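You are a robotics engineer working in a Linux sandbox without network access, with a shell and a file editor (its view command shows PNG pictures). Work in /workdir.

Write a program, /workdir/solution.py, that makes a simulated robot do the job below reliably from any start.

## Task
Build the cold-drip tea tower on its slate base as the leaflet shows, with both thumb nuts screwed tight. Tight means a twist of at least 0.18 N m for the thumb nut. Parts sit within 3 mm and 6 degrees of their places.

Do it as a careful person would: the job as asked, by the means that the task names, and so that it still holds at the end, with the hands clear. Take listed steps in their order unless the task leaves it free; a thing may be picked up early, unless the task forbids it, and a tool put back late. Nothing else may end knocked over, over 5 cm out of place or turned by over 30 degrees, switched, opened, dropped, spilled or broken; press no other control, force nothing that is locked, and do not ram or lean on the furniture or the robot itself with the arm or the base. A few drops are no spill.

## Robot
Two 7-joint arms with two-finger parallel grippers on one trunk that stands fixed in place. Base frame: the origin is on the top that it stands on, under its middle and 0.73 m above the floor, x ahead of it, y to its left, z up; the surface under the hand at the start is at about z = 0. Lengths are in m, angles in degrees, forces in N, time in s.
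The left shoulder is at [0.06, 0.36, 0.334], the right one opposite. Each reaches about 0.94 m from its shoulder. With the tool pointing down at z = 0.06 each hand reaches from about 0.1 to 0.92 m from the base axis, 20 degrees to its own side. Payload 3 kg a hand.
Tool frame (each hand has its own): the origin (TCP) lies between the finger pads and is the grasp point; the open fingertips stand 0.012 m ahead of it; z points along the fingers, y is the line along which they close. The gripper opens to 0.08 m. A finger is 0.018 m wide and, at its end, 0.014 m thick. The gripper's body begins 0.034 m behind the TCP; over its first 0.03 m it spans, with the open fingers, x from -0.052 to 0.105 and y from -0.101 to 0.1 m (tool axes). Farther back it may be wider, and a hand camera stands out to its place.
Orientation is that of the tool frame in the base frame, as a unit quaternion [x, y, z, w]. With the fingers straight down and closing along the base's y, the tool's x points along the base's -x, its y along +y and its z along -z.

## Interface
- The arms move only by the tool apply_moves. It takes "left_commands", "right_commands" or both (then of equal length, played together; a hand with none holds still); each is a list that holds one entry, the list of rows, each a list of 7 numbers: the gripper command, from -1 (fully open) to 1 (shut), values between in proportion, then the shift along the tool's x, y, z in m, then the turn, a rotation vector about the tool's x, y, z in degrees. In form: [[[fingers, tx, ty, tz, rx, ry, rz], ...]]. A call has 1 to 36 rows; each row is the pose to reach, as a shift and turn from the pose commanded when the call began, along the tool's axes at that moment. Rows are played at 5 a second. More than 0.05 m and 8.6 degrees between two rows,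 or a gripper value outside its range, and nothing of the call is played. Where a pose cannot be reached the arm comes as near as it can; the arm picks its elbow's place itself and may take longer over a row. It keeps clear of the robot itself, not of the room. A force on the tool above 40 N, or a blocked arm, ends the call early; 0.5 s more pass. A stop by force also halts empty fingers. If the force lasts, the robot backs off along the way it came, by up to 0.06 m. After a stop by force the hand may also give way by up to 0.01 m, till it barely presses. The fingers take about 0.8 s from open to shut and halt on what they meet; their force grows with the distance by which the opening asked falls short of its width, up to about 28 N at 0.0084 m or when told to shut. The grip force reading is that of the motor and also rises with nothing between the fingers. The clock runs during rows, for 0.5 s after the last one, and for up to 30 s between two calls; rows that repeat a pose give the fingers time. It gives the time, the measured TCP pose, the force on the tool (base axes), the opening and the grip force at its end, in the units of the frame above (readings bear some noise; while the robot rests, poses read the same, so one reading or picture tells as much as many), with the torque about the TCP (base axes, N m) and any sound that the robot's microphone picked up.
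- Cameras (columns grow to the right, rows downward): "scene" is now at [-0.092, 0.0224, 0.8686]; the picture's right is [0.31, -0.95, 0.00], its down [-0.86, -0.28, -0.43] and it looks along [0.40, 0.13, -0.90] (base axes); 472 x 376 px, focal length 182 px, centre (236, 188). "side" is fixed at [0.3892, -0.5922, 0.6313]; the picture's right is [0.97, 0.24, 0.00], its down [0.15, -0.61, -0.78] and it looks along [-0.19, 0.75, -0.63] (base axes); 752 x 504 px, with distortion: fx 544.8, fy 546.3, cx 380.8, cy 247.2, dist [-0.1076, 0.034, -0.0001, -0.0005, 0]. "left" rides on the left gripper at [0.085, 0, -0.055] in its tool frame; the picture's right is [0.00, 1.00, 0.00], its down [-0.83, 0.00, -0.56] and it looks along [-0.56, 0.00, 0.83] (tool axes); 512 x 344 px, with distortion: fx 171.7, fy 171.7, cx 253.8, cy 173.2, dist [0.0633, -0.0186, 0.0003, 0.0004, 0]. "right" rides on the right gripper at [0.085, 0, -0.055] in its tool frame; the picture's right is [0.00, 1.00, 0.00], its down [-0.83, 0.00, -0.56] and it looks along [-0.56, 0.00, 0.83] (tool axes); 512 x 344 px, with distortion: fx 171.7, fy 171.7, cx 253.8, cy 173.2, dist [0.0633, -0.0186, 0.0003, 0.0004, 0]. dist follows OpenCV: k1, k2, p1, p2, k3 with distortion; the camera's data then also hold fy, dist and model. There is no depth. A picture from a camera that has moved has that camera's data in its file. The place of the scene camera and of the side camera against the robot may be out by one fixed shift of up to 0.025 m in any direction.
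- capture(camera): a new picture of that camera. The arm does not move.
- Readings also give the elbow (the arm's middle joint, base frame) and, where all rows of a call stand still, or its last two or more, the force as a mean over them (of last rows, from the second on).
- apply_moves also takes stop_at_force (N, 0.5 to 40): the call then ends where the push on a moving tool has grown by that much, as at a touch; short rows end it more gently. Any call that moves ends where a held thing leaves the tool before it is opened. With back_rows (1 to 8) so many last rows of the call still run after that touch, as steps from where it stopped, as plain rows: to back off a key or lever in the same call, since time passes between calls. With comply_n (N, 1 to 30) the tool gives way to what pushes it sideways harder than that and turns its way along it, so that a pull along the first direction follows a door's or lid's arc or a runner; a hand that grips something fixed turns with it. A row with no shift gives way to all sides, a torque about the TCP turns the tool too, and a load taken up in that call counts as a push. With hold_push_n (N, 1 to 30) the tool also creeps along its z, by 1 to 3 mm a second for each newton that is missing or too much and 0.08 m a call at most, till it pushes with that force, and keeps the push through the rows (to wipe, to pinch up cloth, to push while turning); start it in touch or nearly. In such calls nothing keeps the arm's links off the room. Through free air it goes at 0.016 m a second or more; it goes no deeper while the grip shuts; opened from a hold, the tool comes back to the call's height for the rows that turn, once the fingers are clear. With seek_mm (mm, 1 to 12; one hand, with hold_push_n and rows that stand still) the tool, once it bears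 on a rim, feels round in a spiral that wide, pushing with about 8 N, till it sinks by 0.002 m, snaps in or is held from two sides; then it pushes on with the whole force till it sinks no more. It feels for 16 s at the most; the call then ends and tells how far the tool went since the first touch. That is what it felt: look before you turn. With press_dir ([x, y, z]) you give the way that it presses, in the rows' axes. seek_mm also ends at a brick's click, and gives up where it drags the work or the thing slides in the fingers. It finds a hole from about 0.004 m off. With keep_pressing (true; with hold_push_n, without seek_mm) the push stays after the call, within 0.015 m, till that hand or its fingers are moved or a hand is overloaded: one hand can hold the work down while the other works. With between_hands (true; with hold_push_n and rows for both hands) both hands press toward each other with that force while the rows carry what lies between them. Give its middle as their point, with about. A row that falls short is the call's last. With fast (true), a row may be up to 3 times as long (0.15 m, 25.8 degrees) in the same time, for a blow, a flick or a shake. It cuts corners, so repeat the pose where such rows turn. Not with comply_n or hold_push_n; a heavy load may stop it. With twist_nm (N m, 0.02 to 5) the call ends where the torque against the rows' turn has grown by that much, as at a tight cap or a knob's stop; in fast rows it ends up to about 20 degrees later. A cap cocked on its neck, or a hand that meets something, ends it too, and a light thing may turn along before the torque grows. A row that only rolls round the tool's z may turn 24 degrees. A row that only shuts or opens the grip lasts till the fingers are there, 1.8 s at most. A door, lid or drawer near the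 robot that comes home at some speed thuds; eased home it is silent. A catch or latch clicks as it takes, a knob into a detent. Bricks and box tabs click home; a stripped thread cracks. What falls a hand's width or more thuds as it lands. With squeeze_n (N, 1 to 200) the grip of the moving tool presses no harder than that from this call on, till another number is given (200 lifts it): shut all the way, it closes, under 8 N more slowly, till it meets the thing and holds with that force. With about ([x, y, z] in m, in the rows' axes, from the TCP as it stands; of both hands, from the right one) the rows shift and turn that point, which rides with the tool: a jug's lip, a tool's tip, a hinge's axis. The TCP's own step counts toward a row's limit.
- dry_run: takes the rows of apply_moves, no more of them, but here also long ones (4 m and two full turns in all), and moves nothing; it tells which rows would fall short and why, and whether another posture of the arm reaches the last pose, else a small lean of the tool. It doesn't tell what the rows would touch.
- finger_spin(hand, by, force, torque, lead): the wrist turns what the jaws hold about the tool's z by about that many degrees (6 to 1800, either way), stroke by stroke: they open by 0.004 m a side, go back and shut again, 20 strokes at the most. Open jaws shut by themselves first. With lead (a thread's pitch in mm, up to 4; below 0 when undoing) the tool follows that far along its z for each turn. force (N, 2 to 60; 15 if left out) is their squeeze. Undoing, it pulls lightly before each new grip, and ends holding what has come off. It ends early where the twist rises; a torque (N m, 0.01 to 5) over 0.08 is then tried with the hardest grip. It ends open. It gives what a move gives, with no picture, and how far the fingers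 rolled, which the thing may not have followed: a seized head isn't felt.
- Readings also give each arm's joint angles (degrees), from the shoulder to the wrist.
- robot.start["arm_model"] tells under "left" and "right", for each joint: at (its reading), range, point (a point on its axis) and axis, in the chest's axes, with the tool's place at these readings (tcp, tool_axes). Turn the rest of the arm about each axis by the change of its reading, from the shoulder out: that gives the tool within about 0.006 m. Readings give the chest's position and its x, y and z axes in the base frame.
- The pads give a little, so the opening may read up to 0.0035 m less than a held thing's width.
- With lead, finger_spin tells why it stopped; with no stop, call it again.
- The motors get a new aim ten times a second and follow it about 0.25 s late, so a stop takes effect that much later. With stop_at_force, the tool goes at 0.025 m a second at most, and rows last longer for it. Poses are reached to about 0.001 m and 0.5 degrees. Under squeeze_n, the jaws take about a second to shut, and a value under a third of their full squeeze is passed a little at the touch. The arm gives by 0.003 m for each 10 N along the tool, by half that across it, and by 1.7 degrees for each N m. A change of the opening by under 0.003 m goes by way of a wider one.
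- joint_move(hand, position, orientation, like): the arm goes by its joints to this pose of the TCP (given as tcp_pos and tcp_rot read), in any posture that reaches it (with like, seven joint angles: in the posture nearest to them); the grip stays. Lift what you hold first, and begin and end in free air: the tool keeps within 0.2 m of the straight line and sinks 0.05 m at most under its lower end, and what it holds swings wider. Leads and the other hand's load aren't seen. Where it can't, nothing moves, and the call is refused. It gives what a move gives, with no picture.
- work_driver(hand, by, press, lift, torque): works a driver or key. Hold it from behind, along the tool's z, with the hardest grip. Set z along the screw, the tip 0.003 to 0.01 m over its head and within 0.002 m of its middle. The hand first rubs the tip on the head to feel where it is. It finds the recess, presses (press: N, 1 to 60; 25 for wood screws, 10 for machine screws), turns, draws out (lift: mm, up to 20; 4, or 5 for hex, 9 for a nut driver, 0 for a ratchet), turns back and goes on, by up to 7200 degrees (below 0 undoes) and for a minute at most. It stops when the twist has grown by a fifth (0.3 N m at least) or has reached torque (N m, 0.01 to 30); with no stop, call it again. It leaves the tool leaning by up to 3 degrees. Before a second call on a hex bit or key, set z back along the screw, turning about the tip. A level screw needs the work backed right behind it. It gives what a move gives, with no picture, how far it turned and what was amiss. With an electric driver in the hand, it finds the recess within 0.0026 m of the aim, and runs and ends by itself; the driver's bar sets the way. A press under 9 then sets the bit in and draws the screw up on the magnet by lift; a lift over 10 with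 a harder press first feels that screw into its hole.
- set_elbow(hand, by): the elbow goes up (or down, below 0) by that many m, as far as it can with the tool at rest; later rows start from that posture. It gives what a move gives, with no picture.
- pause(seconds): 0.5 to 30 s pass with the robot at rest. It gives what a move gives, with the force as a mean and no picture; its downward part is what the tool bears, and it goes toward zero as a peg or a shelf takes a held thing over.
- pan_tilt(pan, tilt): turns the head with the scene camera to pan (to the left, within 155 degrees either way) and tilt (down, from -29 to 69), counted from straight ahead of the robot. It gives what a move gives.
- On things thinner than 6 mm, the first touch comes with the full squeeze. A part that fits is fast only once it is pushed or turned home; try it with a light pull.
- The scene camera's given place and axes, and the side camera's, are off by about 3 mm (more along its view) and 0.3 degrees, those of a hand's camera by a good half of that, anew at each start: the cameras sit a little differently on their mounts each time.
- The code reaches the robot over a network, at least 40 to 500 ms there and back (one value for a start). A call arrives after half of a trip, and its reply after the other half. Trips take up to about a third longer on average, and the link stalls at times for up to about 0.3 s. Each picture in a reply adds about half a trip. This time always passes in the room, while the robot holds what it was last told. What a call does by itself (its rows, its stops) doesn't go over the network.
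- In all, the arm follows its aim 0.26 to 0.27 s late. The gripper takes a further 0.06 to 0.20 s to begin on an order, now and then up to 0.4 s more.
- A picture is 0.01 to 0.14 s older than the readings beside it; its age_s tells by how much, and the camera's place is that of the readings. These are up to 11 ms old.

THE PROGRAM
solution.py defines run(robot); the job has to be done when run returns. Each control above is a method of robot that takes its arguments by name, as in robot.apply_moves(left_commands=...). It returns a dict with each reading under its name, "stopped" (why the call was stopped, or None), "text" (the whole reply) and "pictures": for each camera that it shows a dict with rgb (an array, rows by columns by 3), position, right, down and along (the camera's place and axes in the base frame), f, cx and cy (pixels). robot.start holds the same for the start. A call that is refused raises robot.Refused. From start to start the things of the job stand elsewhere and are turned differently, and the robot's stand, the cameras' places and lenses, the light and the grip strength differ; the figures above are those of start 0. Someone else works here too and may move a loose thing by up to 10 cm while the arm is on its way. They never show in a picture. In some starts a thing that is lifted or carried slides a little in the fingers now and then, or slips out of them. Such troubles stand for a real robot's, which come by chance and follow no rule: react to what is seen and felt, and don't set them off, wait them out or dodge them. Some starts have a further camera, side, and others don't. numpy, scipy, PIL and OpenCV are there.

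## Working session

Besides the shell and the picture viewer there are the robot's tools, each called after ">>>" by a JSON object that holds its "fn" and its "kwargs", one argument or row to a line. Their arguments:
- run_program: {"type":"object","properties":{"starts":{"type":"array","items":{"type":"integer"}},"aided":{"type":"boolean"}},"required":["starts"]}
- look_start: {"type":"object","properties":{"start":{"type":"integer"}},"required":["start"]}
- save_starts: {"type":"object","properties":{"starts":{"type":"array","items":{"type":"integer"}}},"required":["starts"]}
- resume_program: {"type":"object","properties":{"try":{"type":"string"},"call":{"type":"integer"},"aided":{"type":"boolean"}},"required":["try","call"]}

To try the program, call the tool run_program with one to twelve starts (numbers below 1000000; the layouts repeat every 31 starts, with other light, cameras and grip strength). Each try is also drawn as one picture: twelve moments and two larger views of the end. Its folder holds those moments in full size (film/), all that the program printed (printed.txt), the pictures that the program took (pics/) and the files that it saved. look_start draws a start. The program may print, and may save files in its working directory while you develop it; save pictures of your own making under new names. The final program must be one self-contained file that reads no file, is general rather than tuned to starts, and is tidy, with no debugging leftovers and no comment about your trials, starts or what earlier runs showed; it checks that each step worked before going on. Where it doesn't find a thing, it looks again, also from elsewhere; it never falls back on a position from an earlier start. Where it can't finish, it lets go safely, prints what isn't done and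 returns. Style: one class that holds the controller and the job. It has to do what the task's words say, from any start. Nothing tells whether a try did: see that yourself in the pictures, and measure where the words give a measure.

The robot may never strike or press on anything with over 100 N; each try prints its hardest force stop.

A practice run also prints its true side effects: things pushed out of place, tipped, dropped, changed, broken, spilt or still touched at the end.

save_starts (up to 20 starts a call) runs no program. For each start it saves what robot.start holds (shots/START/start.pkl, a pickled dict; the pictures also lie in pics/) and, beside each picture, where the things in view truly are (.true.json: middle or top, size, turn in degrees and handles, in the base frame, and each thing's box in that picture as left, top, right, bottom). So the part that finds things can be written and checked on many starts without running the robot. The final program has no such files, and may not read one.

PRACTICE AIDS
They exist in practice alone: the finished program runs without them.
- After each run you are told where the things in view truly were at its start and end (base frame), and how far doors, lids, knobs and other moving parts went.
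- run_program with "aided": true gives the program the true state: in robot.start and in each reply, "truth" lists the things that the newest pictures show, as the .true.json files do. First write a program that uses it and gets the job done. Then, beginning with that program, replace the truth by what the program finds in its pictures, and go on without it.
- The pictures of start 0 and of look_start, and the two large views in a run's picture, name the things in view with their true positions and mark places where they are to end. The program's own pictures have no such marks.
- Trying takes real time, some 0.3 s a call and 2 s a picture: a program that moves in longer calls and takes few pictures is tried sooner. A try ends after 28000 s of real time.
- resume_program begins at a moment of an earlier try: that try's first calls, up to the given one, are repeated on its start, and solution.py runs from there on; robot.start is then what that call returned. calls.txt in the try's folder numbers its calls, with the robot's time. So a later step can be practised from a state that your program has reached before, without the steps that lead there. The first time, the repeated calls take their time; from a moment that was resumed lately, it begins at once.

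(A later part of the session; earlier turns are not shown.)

```bash
cd /workdir; ls runs/004_start0 runs/004_start0/pics | head -70; cut -c1-1500 runs/004_start0/printed.txt | head -60; head -20 runs/004_start0/calls.txt | cut -c1-300
```

```text
runs/004_start0:
calls.txt
film
film.png
pics
printed.txt
shots.pkl
solution.py

runs/004_start0/pics:
000_left.json
000_left.png
000_right.json
000_right.png
000_scene.json
000_scene.png
000_side.json
000_side.png
002_left.json
002_left.png
005_right.json
005_right.png
008_left.json
008_left.png
011_left.json
011_left.png
013_left.json
013_left.png
018_left.json
018_left.png
020_left.json
020_left.png
022_left.json
022_left.png
026_left.json
026_left.png
028_left.json
028_left.png
031_left.json
031_left.png
035_left.json
035_left.png
037_left.json
037_left.png
039_left.json
039_left.png
046_right.json
046_right.png
048_right.json
048_right.png
050_right.json
050_right.png
053_right.json
053_right.png
057_right.json
057_right.png
059_right.json
059_right.png
062_right.json
062_right.png
065_right.json
065_right.png
067_right.json
067_right.png
071_right.json
071_right.png
073_right.json
073_right.png
075_right.json
075_right.png
dict_keys(['stopped', 'text', 't', 'left_tcp_pos', 'left_tcp_rot', 'left_force', 'left_ft_torque', 'left_grip_width', 'left_gripper_force', 'left_joint angles', 'left_elbow', 'right_tcp_pos', 'right_tcp_rot', 'right_force', 'right_ft_torque', 'right_grip_width', 'right_gripper_force', 'right_joint angles', 'right_elbow', 'chest position', 'chest axes', 'head pan, tilt', 'truth', 'pictures', 'arm_model'])
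[{'name': 'slate base', 'centre': [0.312, 0.151, 0.07], 'size': [0.2, 0.12, 0.139], 'yaw': 3.0, 'tilt': 0, 'foot_top_z': [0.0, 0.139]}, {'name': 'carafe', 'centre': [0.395, 0.427, 0.04], 'size': [0.072, 0.072, 0.08], 'yaw': 48.0, 'tilt': 0, 'foot_top_z': [0.0, 0.08]}, {'name': 'pillar', 'centre': [0.485, 0.234, 0.045], 'size': [0.027, 0.027, 0.09], 'yaw': -172.0, 'tilt': 0, 'foot_top_z': [0.0, 0.09]}, {'name': 'pillar', 'centre': [0.32, -0.097, 0.045], 'size': [0.027, 0.027, 0.09], 'yaw': 85.0, 'tilt': 0, 'foot_top_z': [0.0, 0.09]}, {'name': 'yoke', 'centre': [0.407, 0.312, 0.007], 'size': [0.174, 0.078, 0.014], 'yaw': -3.0, 'tilt': 0, 'foot_top_z': [0.0, 0.014]}, {'name': 'leaf chamber', 'centre': [0.209, 0.353, 0.034], 'size': [0.059, 0.059, 0.068], 'yaw': 102.0, 'tilt': 0, 'foot_top_z': [0.0, 0.068]}, {'name': 'filter', 'centre': [0.097, 0.07, 0.039], 'size': [0.042, 0.042, 0.078], 'yaw': 20.0, 'tilt': 0, 'foot_top_z': [0.0, 0.078]}, {'name': 'drip valve', 'centre': [0.319, -0.002, 0.02], 'size': [0.054, 0.054, 0.04], 'yaw': 145.0, 'tilt': 0, 'foot_top_z': [0.0, 0.04]}, {'name': 'water globe', 'centre': [0.475, 0.122, 0.037], 'size': [0.072, 0.072, 0.074], 'yaw': -102.0, 'tilt': 0, 'foot_top_z': [0.0, 0.074]}, {'name': 'globe lid', 'centre': [0.432, -0.155, 0.014], 'size': [0.056, 0.056, 0.027], 'yaw': 94.0, 'tilt': 0, 'foot_top_z': [0.0, 0.027]}, {'name': 'thumb nut', 'centre': [0.155, 0.198, 0.011], 'size': [0.027, 0.027, 0.021], 'yaw': 64.0, 'tilt': 0, 'foot_top_z': [0.
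left go [0.45 0.35 0.35] err mm [-0.4 -0.7 -1.4] deg [0. 0. 0.] t 2.5 F [0.8, 0.3, 0.4] T [-0.03, 0.01, 0.02] w 0.0799 0.1 q [1.2, -28.6, 0.3, 144.8, 0.2, 63.8, 1.4]
1.5609936714172363 dict_keys(['stopped', 'text', 't', 'left_tcp_pos', 'left_tcp_rot', 'left_force', 'left_ft_torque', 'left_grip_width', 'left_gripper_force', 'left_joint angles', 'left_elbow', 'right_tcp_pos', 'right_tcp_rot', 'right_force', 'right_ft_torque', 'right_grip_width', 'right_gripper_force', 'right_joint angles', 'right_elbow', "left joints allow a turn about the tool's z of", 'chest position', 'chest axes', 'head pan, tilt', 'truth', 'pictures']) t: 2.5
left_tcp_pos: [0.4496, 0.3493, 0.3486]
left_tcp_rot: [0.0, 1.0, 0.0, 0.0]
left_force: [0.8, 0.3, 0.4]
left_ft_torque: [-0.03, 0.01, 0.02]
left_grip_width: 0.0799
left_gripper_force: 0.1
left_joint angles: [1.2, -28.6, 0.3, 144.8, 0.2, 63.8, 1.4]
left_elbow: [-0.017, 0.3622, 0.6498]
right_tcp_pos: [0.5283, -0.1415, 0.337]
right_tcp_rot: [0.0, 1.0, 0.0, 0.0]
right_force: [0.3, -1.2, 0.6]
right_ft_torque: [0.0, 0.0, -0.02]
right_grip_width: 0.0798
right_gripper_force: 0.1
right_joint angles: [19.2, -5.4, 5.7, 124.2, 0.6, 61.2, 24.6]
right_elbow: [0.104, -0.3345, 0.656]
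left joints allow a turn about the tool's z of: [260.0, -170.0]
chest position: [0.0001, -0.0, 0.3339]
chest axes: [[1.0, 0.0, 0.0], [0.0, 1.0, 0.0], [0.0, 0.0, 1.0]]
head pan, tilt: [18.2, 64.8] {}
1.0321574211120605 taken
right go [ 0.35 -0.3   0.35] err mm [ 0.7 -1.5 -0.4] deg [0. 0. 0.] t 5.6 F [-1.2, 0.1, 0.7] T [-0.01, 0.01, 0.01] w 0.0798 0.1 q [13.8, -48.3, -2.1, 157.6, -1.7, 70.7, 13.0]
left go [0.45 0.2  0.3 ] err mm [-1.4  0.3  2.6] deg [0. 0. 0.] t 8.3 F [0.4, 0.1, -0.7] T [0.04, -0.01, 0.02] w 0.0799 0.2 q [8.8, -20.7, 13.1, 144.6, 5.6, 55.7, 17.9]
left go [0.53 0.27 0.22] err mm [ 0.8 -0.4  0.1] deg [0.01 0.3  0.11] t 9.9 F [-0.7, 0.4, -0.2] T [-0.01, 0.03, 0.03] w 0.0799 0.0 q [1.4, -6.5, 9.7, 149.6, -4.4, 22.4, 15.0]
left go [0.53 0.16 0.22] err mm [-1.  -2.5 -0.3] deg [-0.13 -0.51 -0.1 ] t 11.6 F [-1.2, 0.5, -0.2] T [-0.02, -0.03, -0.03] w 0.0799 0.1 q [5.4, -1.4, 18.2, 143.3, -14.1, 24.5, 35.9]
left go [0.53 0.06 0.22] err mm [ 0.7  0.9 -0.4] deg [-0.36  0.07 -0.07] t 13.4 F [-0.4, -0.2, -0.4] T [-0.04, 0.02, 0.05] w 0.0799 0.0 q [11.2, 6.6, 22.0, 132.6, -21.4, 30.6, 50.4]
left go [0.45 0.3  0.3 ] err mm [ 2.2  1.5 -1.8] deg [0.69 0.23 0.34] t 16.5 F [-0.6, -0.1, -1.0] T [0.03, 0.04, -0.01] w 0.0799 0.1 q [2.5, -24.2, 5.5, 148.8, 3.7, 55.5, 5.2]
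{'stopped': None, 'text': "left hand would fall short: row 1, 2, 3, 4 (row 1: the arm would meet the robot's body; short by 0.204 m and 0.0 degrees; no clear posture reaches the last pose from here)", 'left hand would fall short': "row 1, 2, 3, 4 (row 1: the arm would meet the robot's body; short by 0.204 m and 0.0 degrees; no clear posture reaches the last pose from here)", 'truth': [{'name': 'slate base', 'centre': [0.312, 0.151, 0.07], 'size': [0.2, 0.12, 0.139], 'yaw': 3.0, 'tilt': 0, 'foot_top_z': [0.0, 0.139]}, {'name': 'carafe', 'centre': [0.395, 0.427, 0.04], 'size': [0.072, 0.072, 0.08], 'yaw': 48.0, 'tilt': 0, 'foot_top_z': [0.0, 0.08]}, {'name': 'pillar', 'centre': [0.485, 0.234, 0.045], 'size': [0.027, 0.027, 0.09], 'yaw': -172.0, 'tilt': 0, 'foot_top_z': [0.0, 0.09]}, {'name': 'pillar', 'centre': [0.32, -0.097, 0.045], 'size': [0.027, 0.027, 0.09], 'yaw': 85.0, 'tilt': 0, 'foot_top_z': [0.0, 0.09]}, {'name': 'yoke', 'centre': [0.407, 0.312, 0.007], 'size': [0.174, 0.078, 0.014], 'yaw': -3.0, 'tilt': 0, 'foot_top_z': [0.0, 0.014]}, {'name': 'leaf chamber', 'centre': [0.209, 0.353, 0.034], 'size': [0.059, 0.059, 0.068], 'yaw': 102.0, 'tilt': 0, 'foot_top_z': [0.0, 0.068]}, {'name': 'filter', 'centre': [0.097, 0.07, 0.039], 'size': [0.042, 0.042, 0.078], 'yaw': 20.0, 'tilt': 0, 'foot_top_z': [0.0, 0.078]}, {'name': 'drip valve', 'centre': [0.319, -0.002, 0.02], 'size': [0.054, 0.054, 0.04], 'yaw': 145.0, 'tilt': 0, 'foot_top_z': [0.0, 0.04]}, {'name': 'water globe',
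left go [0.395 0.427 0.22 ] err mm [-0.4  0.8 -0.7] deg [-0.06 -0.1  -0.1 ] t 19.1 F [-0.6, -0.1, 0.4] T [0.0, 0.0, 0.02] w 0.0799 0.2 q [3.3, -27.3, -16.6, 163.7, -10.9, 43.1, -63.4]
left go [0.395 0.427 0.12 ] err mm [0.  0.5 2.5] deg [-0.38  0.48  0.  ] t 21.0 F [0.4, 0.2, -0.3] T [0.01, 0.02, 0.0] w 0.0799 0.0 q [5.6, -8.2, -19.1, 166.8, -9.1, 20.9, -64.8]
left go [0.395 0.427 0.075] err mm [ 0.3  0.  -1. ] deg [0.16 0.04 0.  ] t 22.6 F [0.6, -1.1, -0.7] T [-0.01, 0.01, -0.01] w 0.0799 0.1 q [9.0, 4.1, -18.4, 165.6, 7.1, 10.8, -76.3]
left go [0.395 0.427 0.22 ] err mm [0.  1.2 0.3] deg [ 0.18 -0.37  0.  ] t 24.5 F [-0.2, 0.1, 0.7] T [0.02, -0.02, 0.0] w 0.0799 0.1 q [4.5, -27.5, -18.1, 163.5, -11.3, 43.4, -63.4]
left go [0.407 0.312 0.22 ] err mm [ 0.7 -0.1 -0.6] deg [-0.    0.32  0.  ] t 26.9 F [-0.3, 0.3, -0.2] T [-0.01, -0.03, 0.0] w 0.0799 0.1 q [19.6, -24.9, -12.8, 162.2, -8.4, 42.5, -75.8]
left go [0.407 0.312 0.12 ] err mm [-1.3 -1.  -0.5] deg [ 0.   -0.16  0.  ] t 28.8 F [0.9, -0.4, -0.3] T [0.01, -0.06, -0.01] w 0.0799 0.1 q [22.2, -6.2, -15.4, 165.4, -4.2, 20.6, -79.1]
left go [0.407 0.312 0.075] err mm [-0.4  1.3  0.6] deg [ 0.   -0.16  0.  ] t 30.3 F [0.7, -1.4, -0.8] T [0.04, 0.04, -0.03] w 0.0799 0.0 q [23.4, 4.4, -14.1, 164.4, 6.5, 11.3, -87.1]
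left go [0.407 0.312 0.22 ] err mm [-1.  -1.4 -1.1] deg [ 0.08  0.24 -0.16] t 33.2 F [-0.4, -0.3, 0.5] T [0.03, 0.0, 0.01] w 0.0799 0.0 q [22.2, -25.4, -15.4, 162.4, -10.1, 42.7, -74.2]
left go [0.209 0.353 0.22 ] err mm [ 91.6 -20.2   1.7] deg [ -0.14   0.08 -27.74] t 35.5 F [-0.4, 0.2, -1.1] T [0.01, 0.01, 0.01] w 0.0799 0.0 q [58.6, -87.9, -62.1, 173.8, -62.1, 90.6, -69.2]
left go [0.209 0.353 0.11 ] err mm [ 91.5 -20.1 111.8] deg [ -0.14   0.08 -27.74] t 36.8 F [-0.2, -0.6, -0.4] T [-0.01, -0.03, 0.01] w 0.0799 0.0 q [58.6, -87.8, -62.1, 173.7, -62.1, 90.6, -69.2]
left go [0.209 0.353 0.06 ] err mm [ 91.5 -20.1 161.8] deg [ -0.14   0.08 -27.74] t 38.1 F [1.0, 0.1, -0.9] T [-0.02, -0.01, 0.0] w 0.0799 0.0 q [58.6, -87.8, -62.1, 173.7, -62.1, 90.6, -69.2]
left go [0.209 0.353 0.22 ] err mm [ 91.5 -20.1   1.8] deg [ -0.14   0.08 -27.74] t 39.5 F [0.0, -0.3, -0.2] T [-0.01, -0.01, 0.02] w 0.0799 0.0 q [58.6, -87.8, -62.1, 173.7, -62.1, 90.6, -69.2]
left go [0.35 0.35 0.3 ] err mm [-0.3 -0.6  1. ] deg [-0.    0.16 -0.16] t 41.3 F [0.0, 0.0, 0.7] T [0.03, -0.03, 0.01] w 0.0799 0.0 q [61.2, -74.9, -50.7, 160.0, -48.4, 88.0, -43.9]
left go [0.35 0.35 0.3 ] err mm [-0.2  1.3 -0.6] deg [0.11 0.23 0.  ] t 44.5 F [0.0, -0.5, 0.0] T [-0.01, 0.0, 0.01] w 0.0799 0.1 q [44.4, -60.2, -40.1, 162.2, -35.3, 74.4, 32.6]
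right go [ 0.432 -0.155  0.22 ] err mm [-1.4  3.1  1.7] deg [0. 0. 0.] t 47.0 F [-0.4, -0.1, -0.3] T [-0.02, 0.0, 0.02] w 0.0798 0.0 q [19.6, -11.4, 9.9, 149.4, 2.9, 41.7, 27.2]
right go [ 0.432 -0.155  0.1  ] err mm [-0.4 -2.4 -0.5] deg [0. 0. 0.] t 49.4 F [-0.3, -0.4, -0.4] T [0.0, -0.01, 0.02] w 0.0798 0.2 q [18.5, 7.6, 9.4, 151.9, -3.5, 20.7, 31.1]
right go [ 0.432 -0.155  0.05 ] err mm [-0.2  0.1 -0.5] deg [0. 0. 0.] t 51.1 F [0.1, 0.1, -0.5] T [0.03, -0.02, 0.01] w 0.0798 0.1 q [20.7, 17.1, 6.4, 150.1, -8.3, 13.1, 34.9]
right go [ 0.432 -0.155  0.02 ] err mm [ 0.7  1.2 -0.4] deg [0. 0. 0.] t 53.2 F [0.0, -0.2, 0.0] T [-0.02, 0.04, 0.0] w 0.0798 0.2 q [22.8, 22.9, 4.0, 148.4, -10.2, 8.9, 36.5]
right go [ 0.432 -0.155  0.22 ] err mm [-0.8 -1.4  1.2] deg [ 0.   -0.11  0.  ] t 55.4 F [0.7, 0.3, -0.8] T [-0.02, 0.02, -0.03] w 0.0798 0.0 q [17.9, -11.7, 11.1, 149.8, 3.3, 41.6, 26.2]
right go [ 0.319 -0.002  0.22 ] err mm [0.4 0.8 0.1] deg [-0.24 -0.08 -0.16] t 58.5 F [0.4, 0.8, -0.5] T [0.02, 0.0, -0.04] w 0.0798 0.1 q [37.7, -8.4, 16.6, 146.2, 3.9, 41.9, -38.9]
right go [ 0.319 -0.002  0.12 ] err mm [0.5 0.7 0.4] deg [ 0.24 -0.08  0.08] t 60.4 F [-0.5, 0.7, -0.1] T [0.01, -0.01, 0.01] w 0.0798 0.0 q [36.9, 6.4, 16.5, 148.6, -4.5, 25.1, -32.5]
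right go [ 0.319 -0.002  0.22 ] err mm [-0.8 -1.7 -1.2] deg [ 0.24 -0.08  0.08] t 62.2 F [0.2, -0.1, 0.8] T [0.0, -0.01, 0.0] w 0.0798 0.1 q [36.8, -8.8, 17.6, 146.9, 3.9, 41.4, -38.7]
right go [ 0.32  -0.097  0.22 ] err mm [ 0.6  0.1 -0.3] deg [-0.32 -0.16  0.08] t 63.6 F [0.2, -0.5, 0.1] T [-0.01, 0.0, -0.03] w 0.0798 0.0 q [37.0, -20.8, 8.8, 158.9, 5.1, 42.0, -48.4]
right go [ 0.32  -0.097  0.13 ] err mm [ 2.2 -0.4  2.4] deg [-0.08  0.24  0.16] t 65.3 F [1.0, 0.0, 0.1] T [-0.03, -0.01, 0.01] w 0.0798 0.1 q [35.4, -5.6, 10.2, 161.4, 2.1, 24.4, -46.2]
right go [ 0.32  -0.097  0.08 ] err mm [-0.1  1.2 -1.4] deg [-0.16  0.32 -0.16] t 66.9 F [-0.2, 0.0, 0.1] T [0.01, -0.05, -0.01] w 0.0798 0.0 q [34.8, 5.8, 9.6, 160.8, -4.8, 13.8, -41.3]
right go [ 0.32  -0.097  0.22 ] err mm [-0.7 -2.  -0.6] deg [ 0.32 -0.16 -0.08] t 68.9 F [0.0, 0.5, 0.5] T [0.01, 0.0, 0.03] w 0.0798 0.2 q [35.6, -21.6, 10.4, 159.7, 5.7, 41.4, -49.1]
right go [ 0.18  -0.154  0.22 ] err mm [-0.5 -0.9 -0.6] deg [ 0.16 -0.   -0.  ] t 71.3 F [-0.3, 0.0, 0.2] T [0.02, 0.0, 0.0] w 0.0798 0.1 q [4.6, -96.0, 65.0, 173.9, 65.7, 98.4, -79.8]
right go [ 0.18  -0.154  0.08 ] err mm [ -0.8   0.8 131. ] deg [-0.08  0.08 -0.  ] t 72.7 F [-0.1, 0.4, -0.1] T [0.04, 0.03, 0.01] w 0.0798 0.1 q [3.6, -98.6, 68.1, 173.9, 69.0, 100.9, -80.7]
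1 2.5 s apply_moves
2 2.8 s capture
3 5.6 s apply_moves
4 5.8 s capture
5 8.3 s apply_moves
6 9.9 s apply_moves
7 10.2 s capture
8 11.6 s apply_moves
9 11.9 s capture
10 13.4 s apply_moves
11 13.6 s capture
12 16.5 s apply_moves
13 16.7 s dry_run
14 19.1 s apply_moves
15 19.4 s capture
16 21.0 s apply_moves
17 21.3 s capture
18 22.6 s apply_moves
19 22.8 s capture
20 24.5 s apply_moves
```

View /workdir/runs/004_start0/film.png

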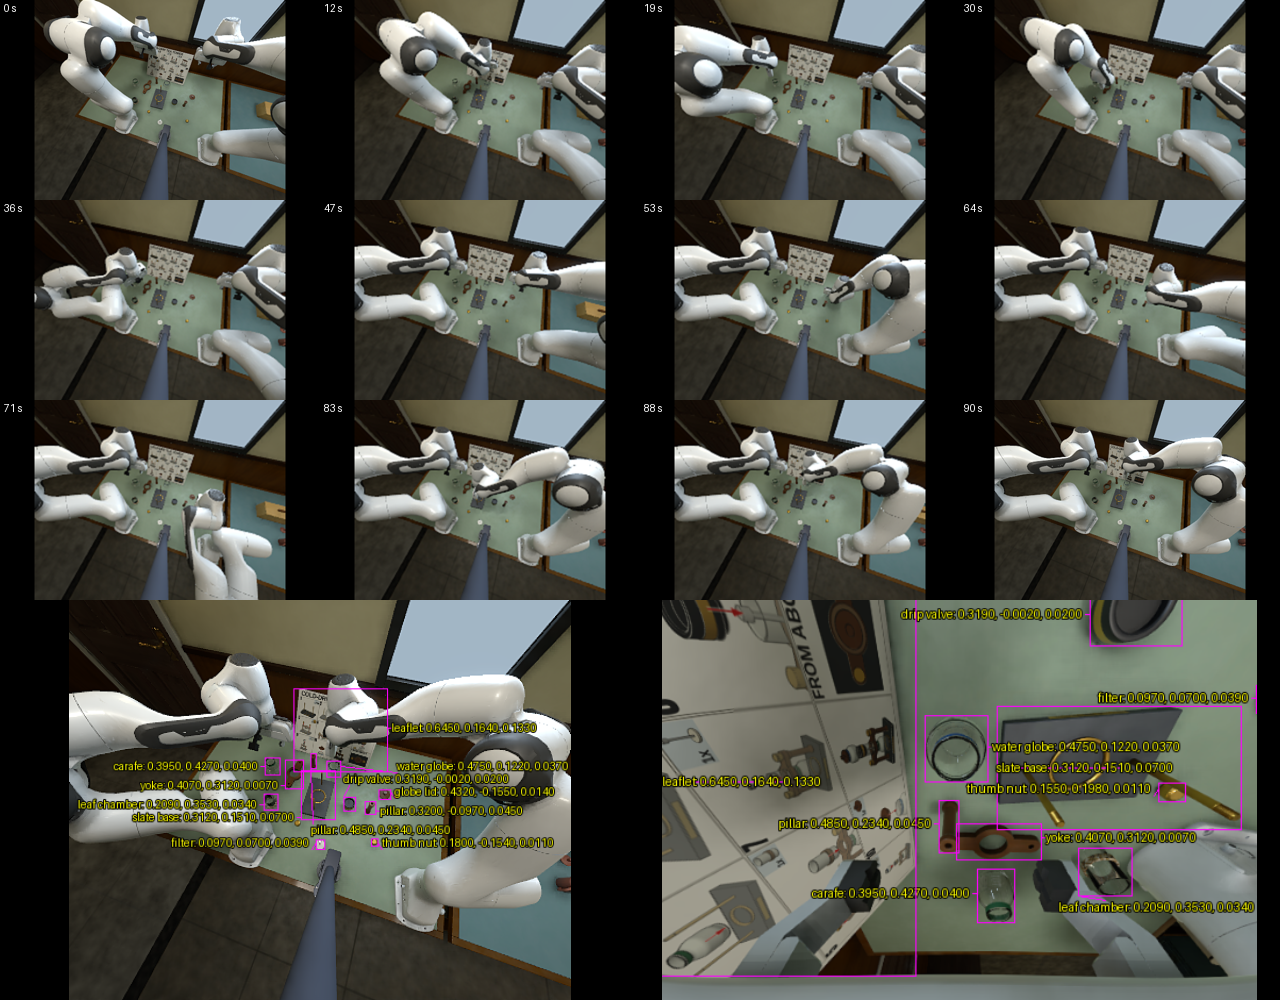

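```bash
cd /workdir; cat > dev/sheet.py <<'EOF'
import sys,cv2,numpy as np,glob
def sheet(files,out,cols=2,sc=2,rot=False):
    ims=[]
    for f in files:
        im=cv2.imread(f)
        if rot: im=im[::-1,::-1]
        im=cv2.resize(im,(int(512*sc),int(344*sc)),interpolation=cv2.INTER_CUBIC)
        cv2.putText(im,f.split('/')[-1],(5,20),0,0.6,(0,255,255),2); ims.append(im)
    while len(ims)%cols: ims.append(np.zeros_like(ims[0]))
    cv2.imwrite(out,np.vstack([np.hstack(ims[i:i+cols]) for i in range(0,len(ims),cols)]))
if __name__=='__main__':
    d,out,cols,sc,rot=sys.argv[1:6]
    fs=[]
    for n in sys.argv[6:]: fs+=sorted(glob.glob(f'{d}/pics/{int(n):03d}_*.png'))
    if not sys.argv[6:]: fs=sorted(glob.glob(f'{d}/pics/*.png'))
    sheet(fs,out,int(cols),float(sc),rot=='1')
EOF
python3 dev/sheet.py runs/004_start0 tmp/a.png 2 2 1 8 11 13 2; python3 dev/sheet.py runs/004_start0 tmp/b.png 2 2 1 20 22 28 31;  python3 dev/sheet.py runs/004_start0 tmp/c.png 2 2 1 48 50 57 62;  python3 dev/sheet.py runs/004_start0 tmp/d.png 2 2 1 53 59 65 67; ls runs/004_start0/pics | tail -22
```

```text
067_right.json
067_right.png
071_right.json
071_right.png
073_right.json
073_right.png
075_right.json
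075_right.png
077_right.json
077_right.png
081_right.json
081_right.png
084_right.json
084_right.png
087_right.json
087_right.png
089_right.json
089_right.png
092_side.json
092_side.png
093_scene.json
093_scene.png
```

View /workdir/tmp/a.png

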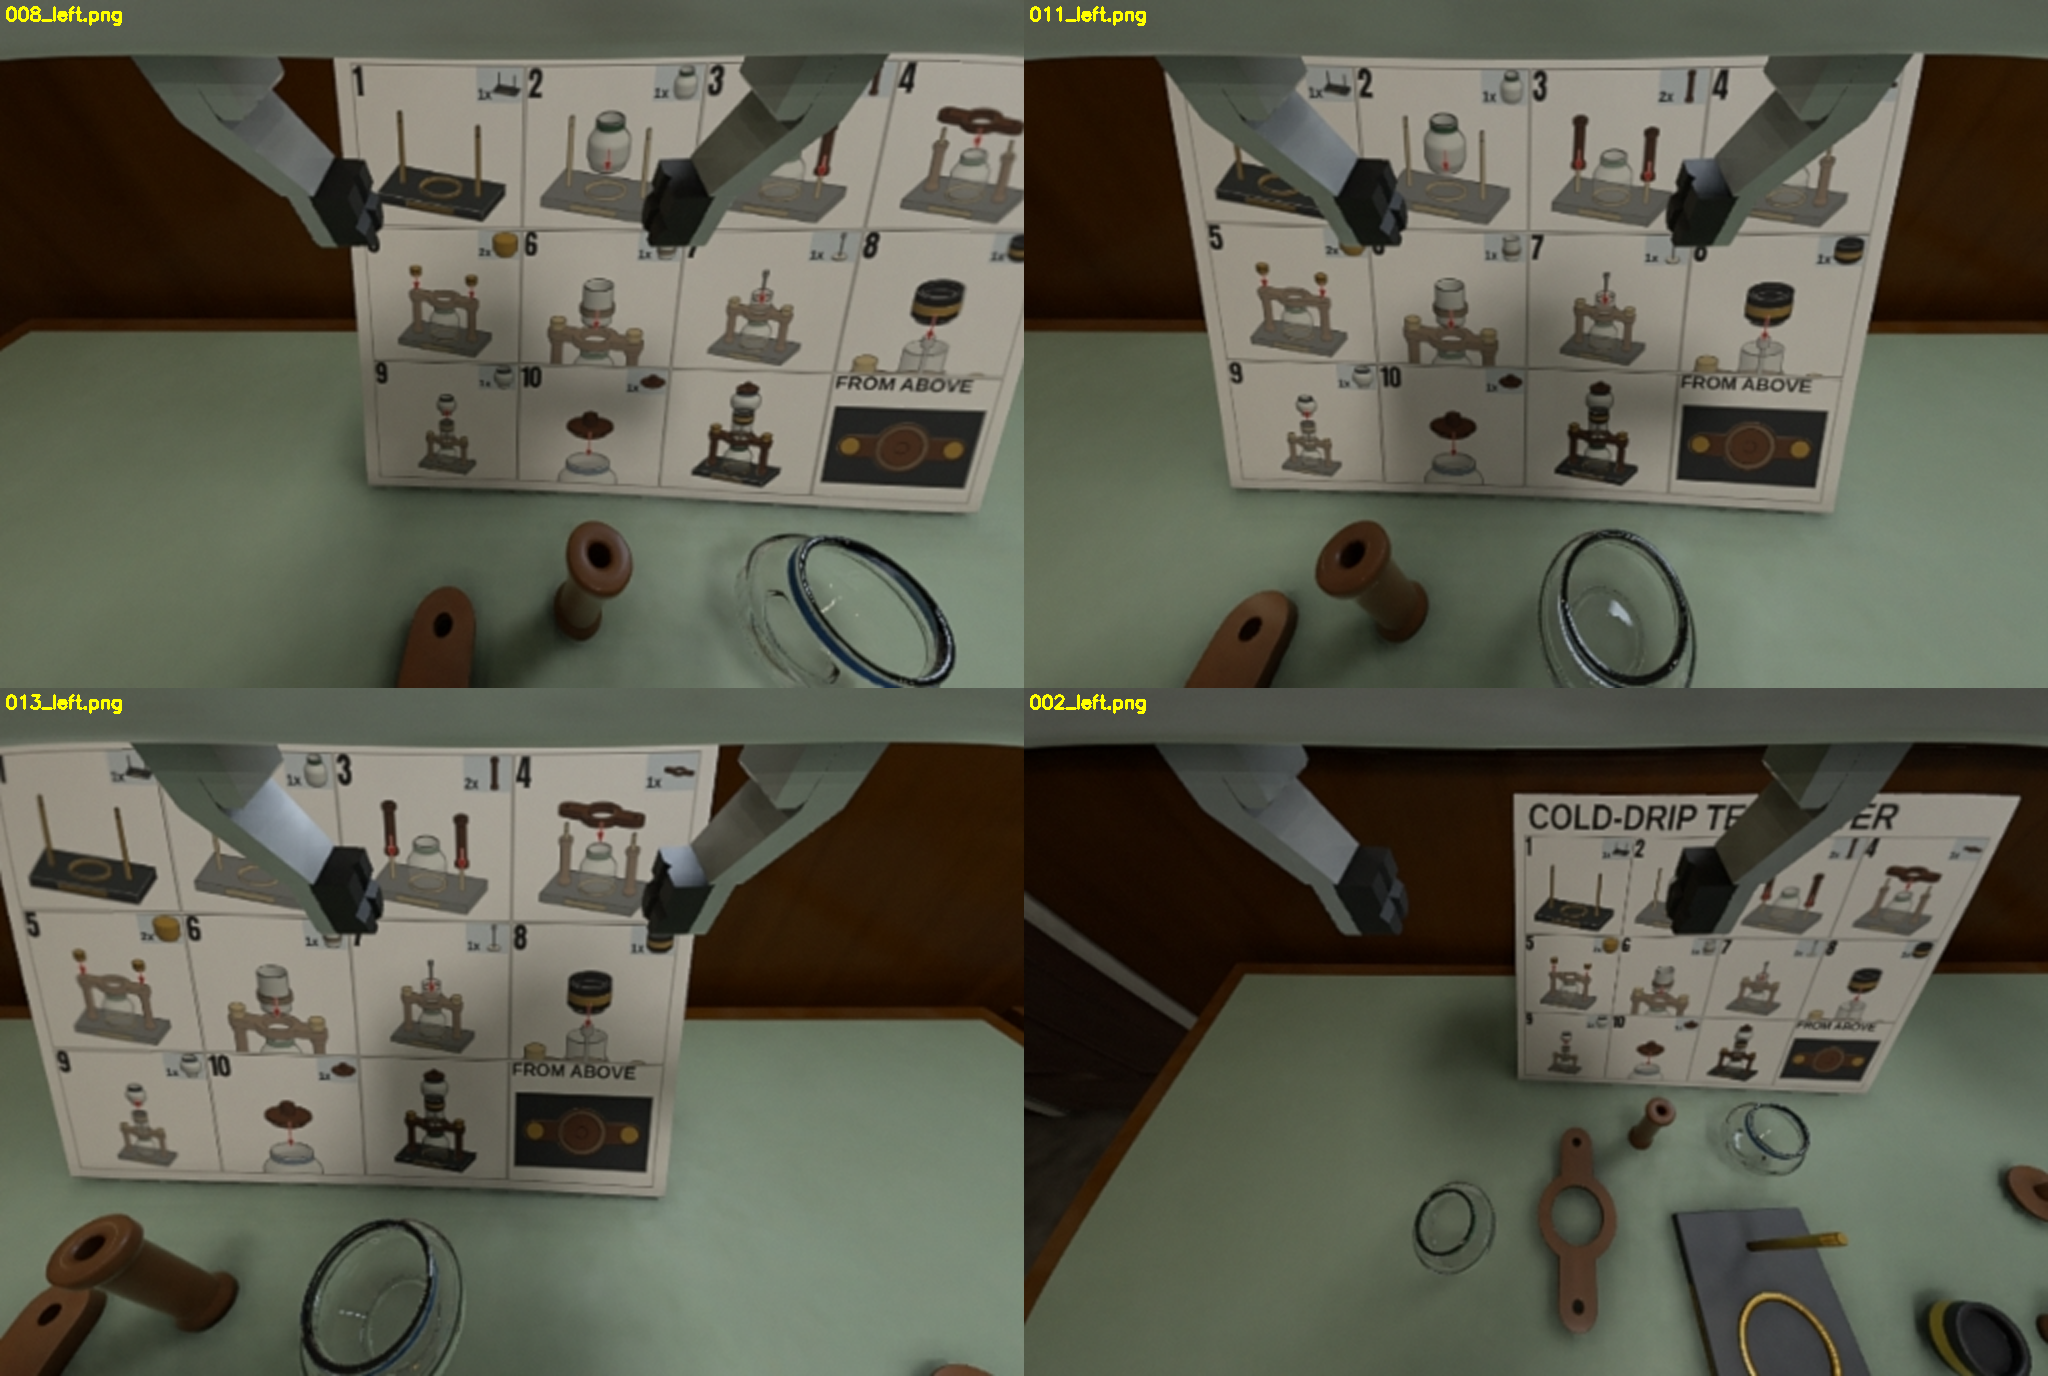

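View /workdir/tmp/b.png

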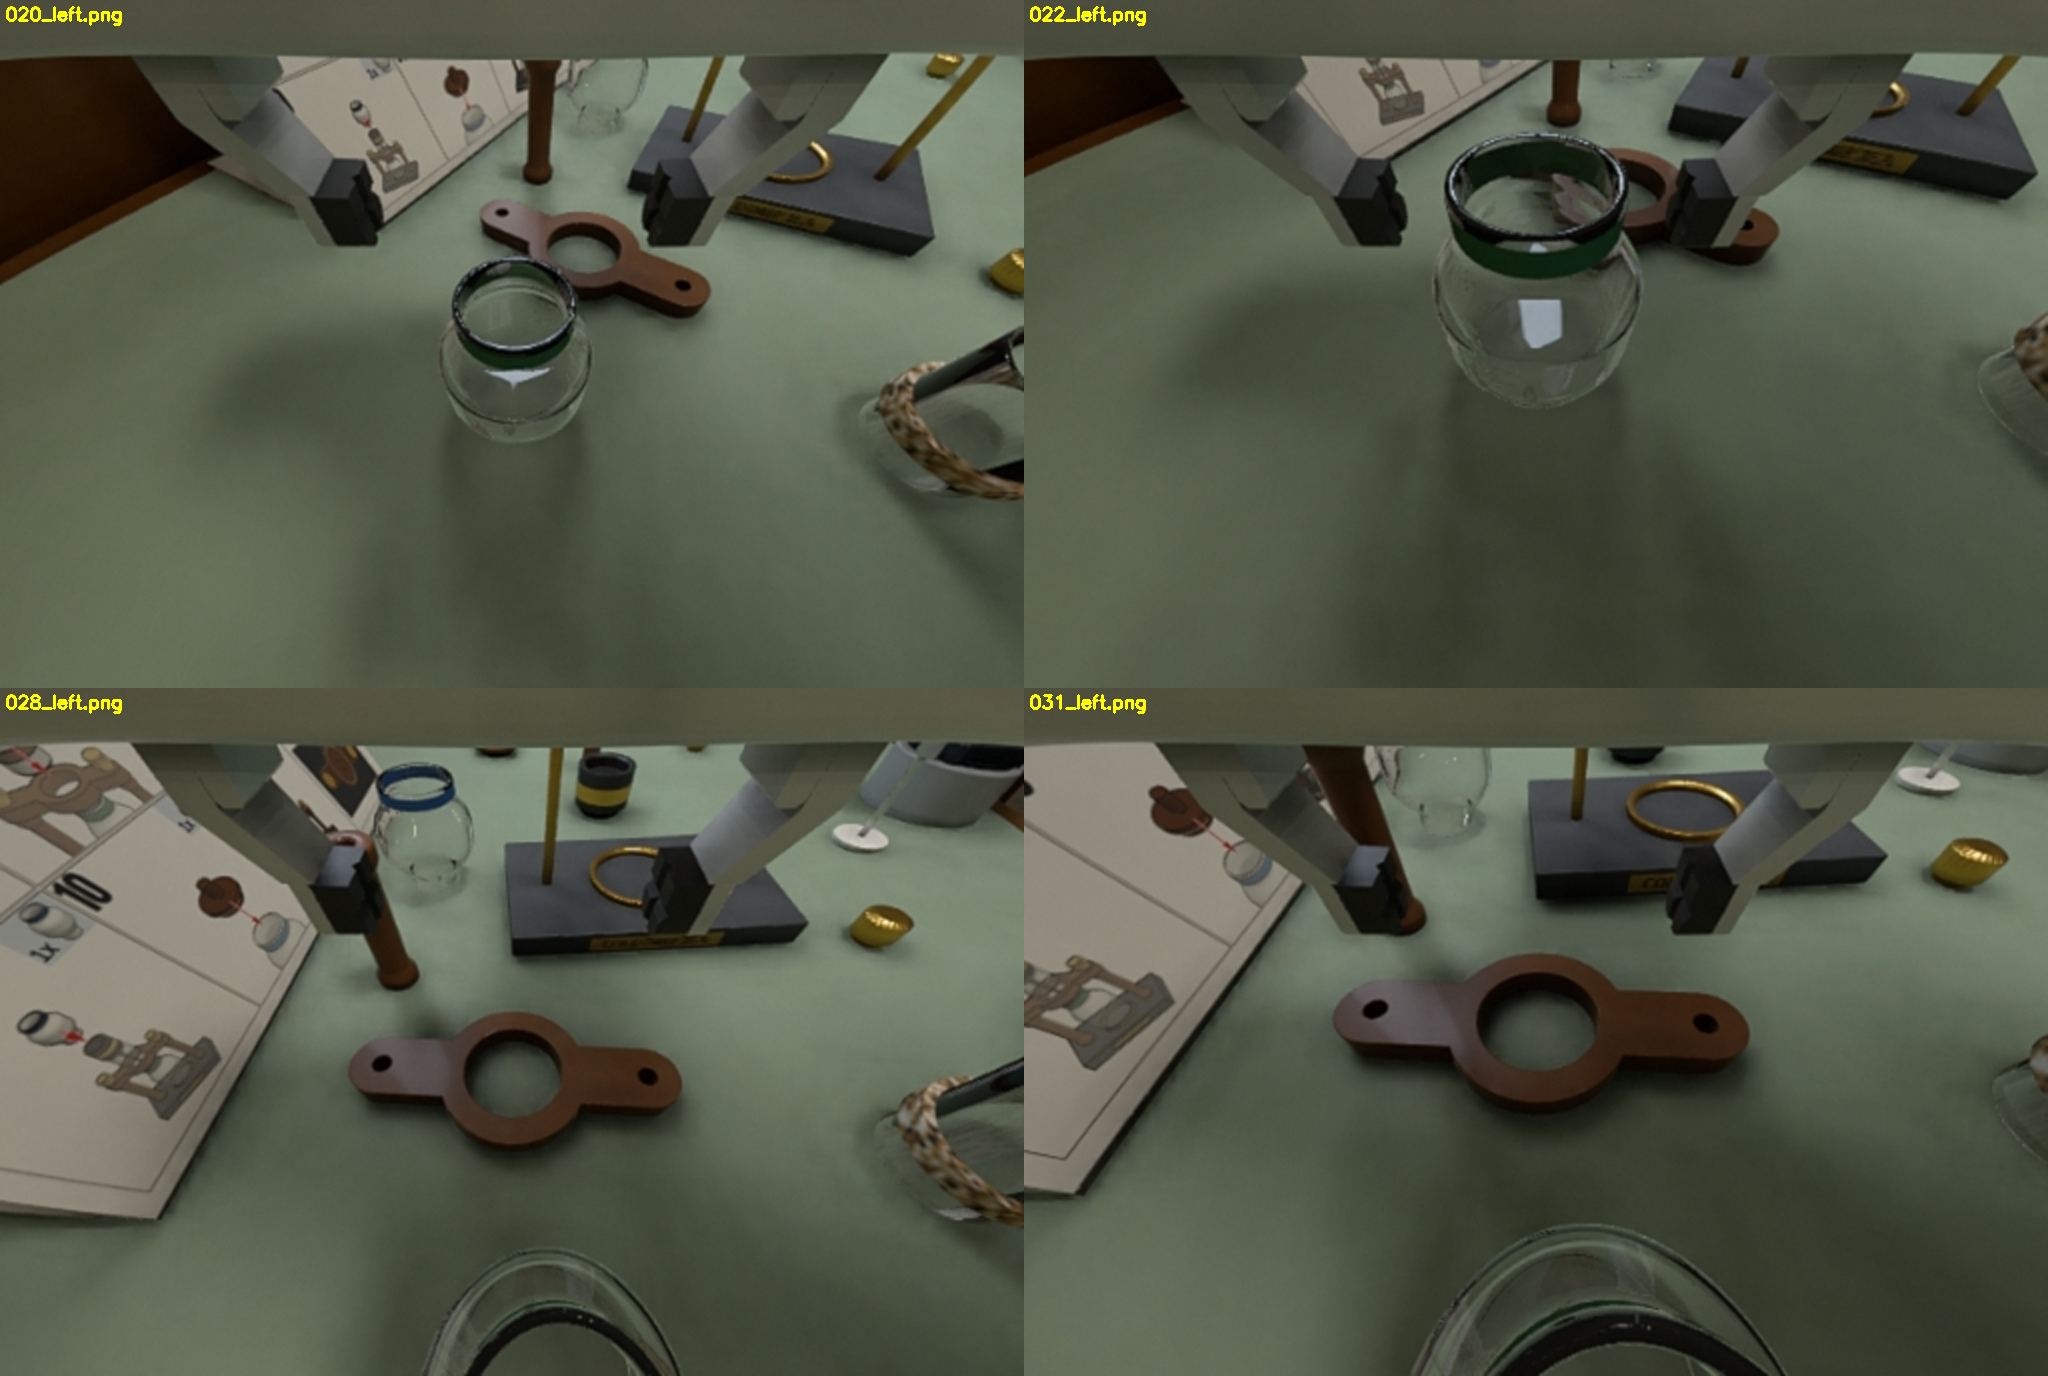

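```bash
cd /workdir; python3 dev/sheet.py runs/004_start0 tmp/c.png 3 1.3 1 48 50 53 59 65 67 84 89 35; python3 -c "
import cv2
im=cv2.imread('runs/004_start0/pics/092_side.png'); cv2.imwrite('tmp/d.png',cv2.resize(im,None,fx=1.5,fy=1.5))"
```

```text
(no output)
```

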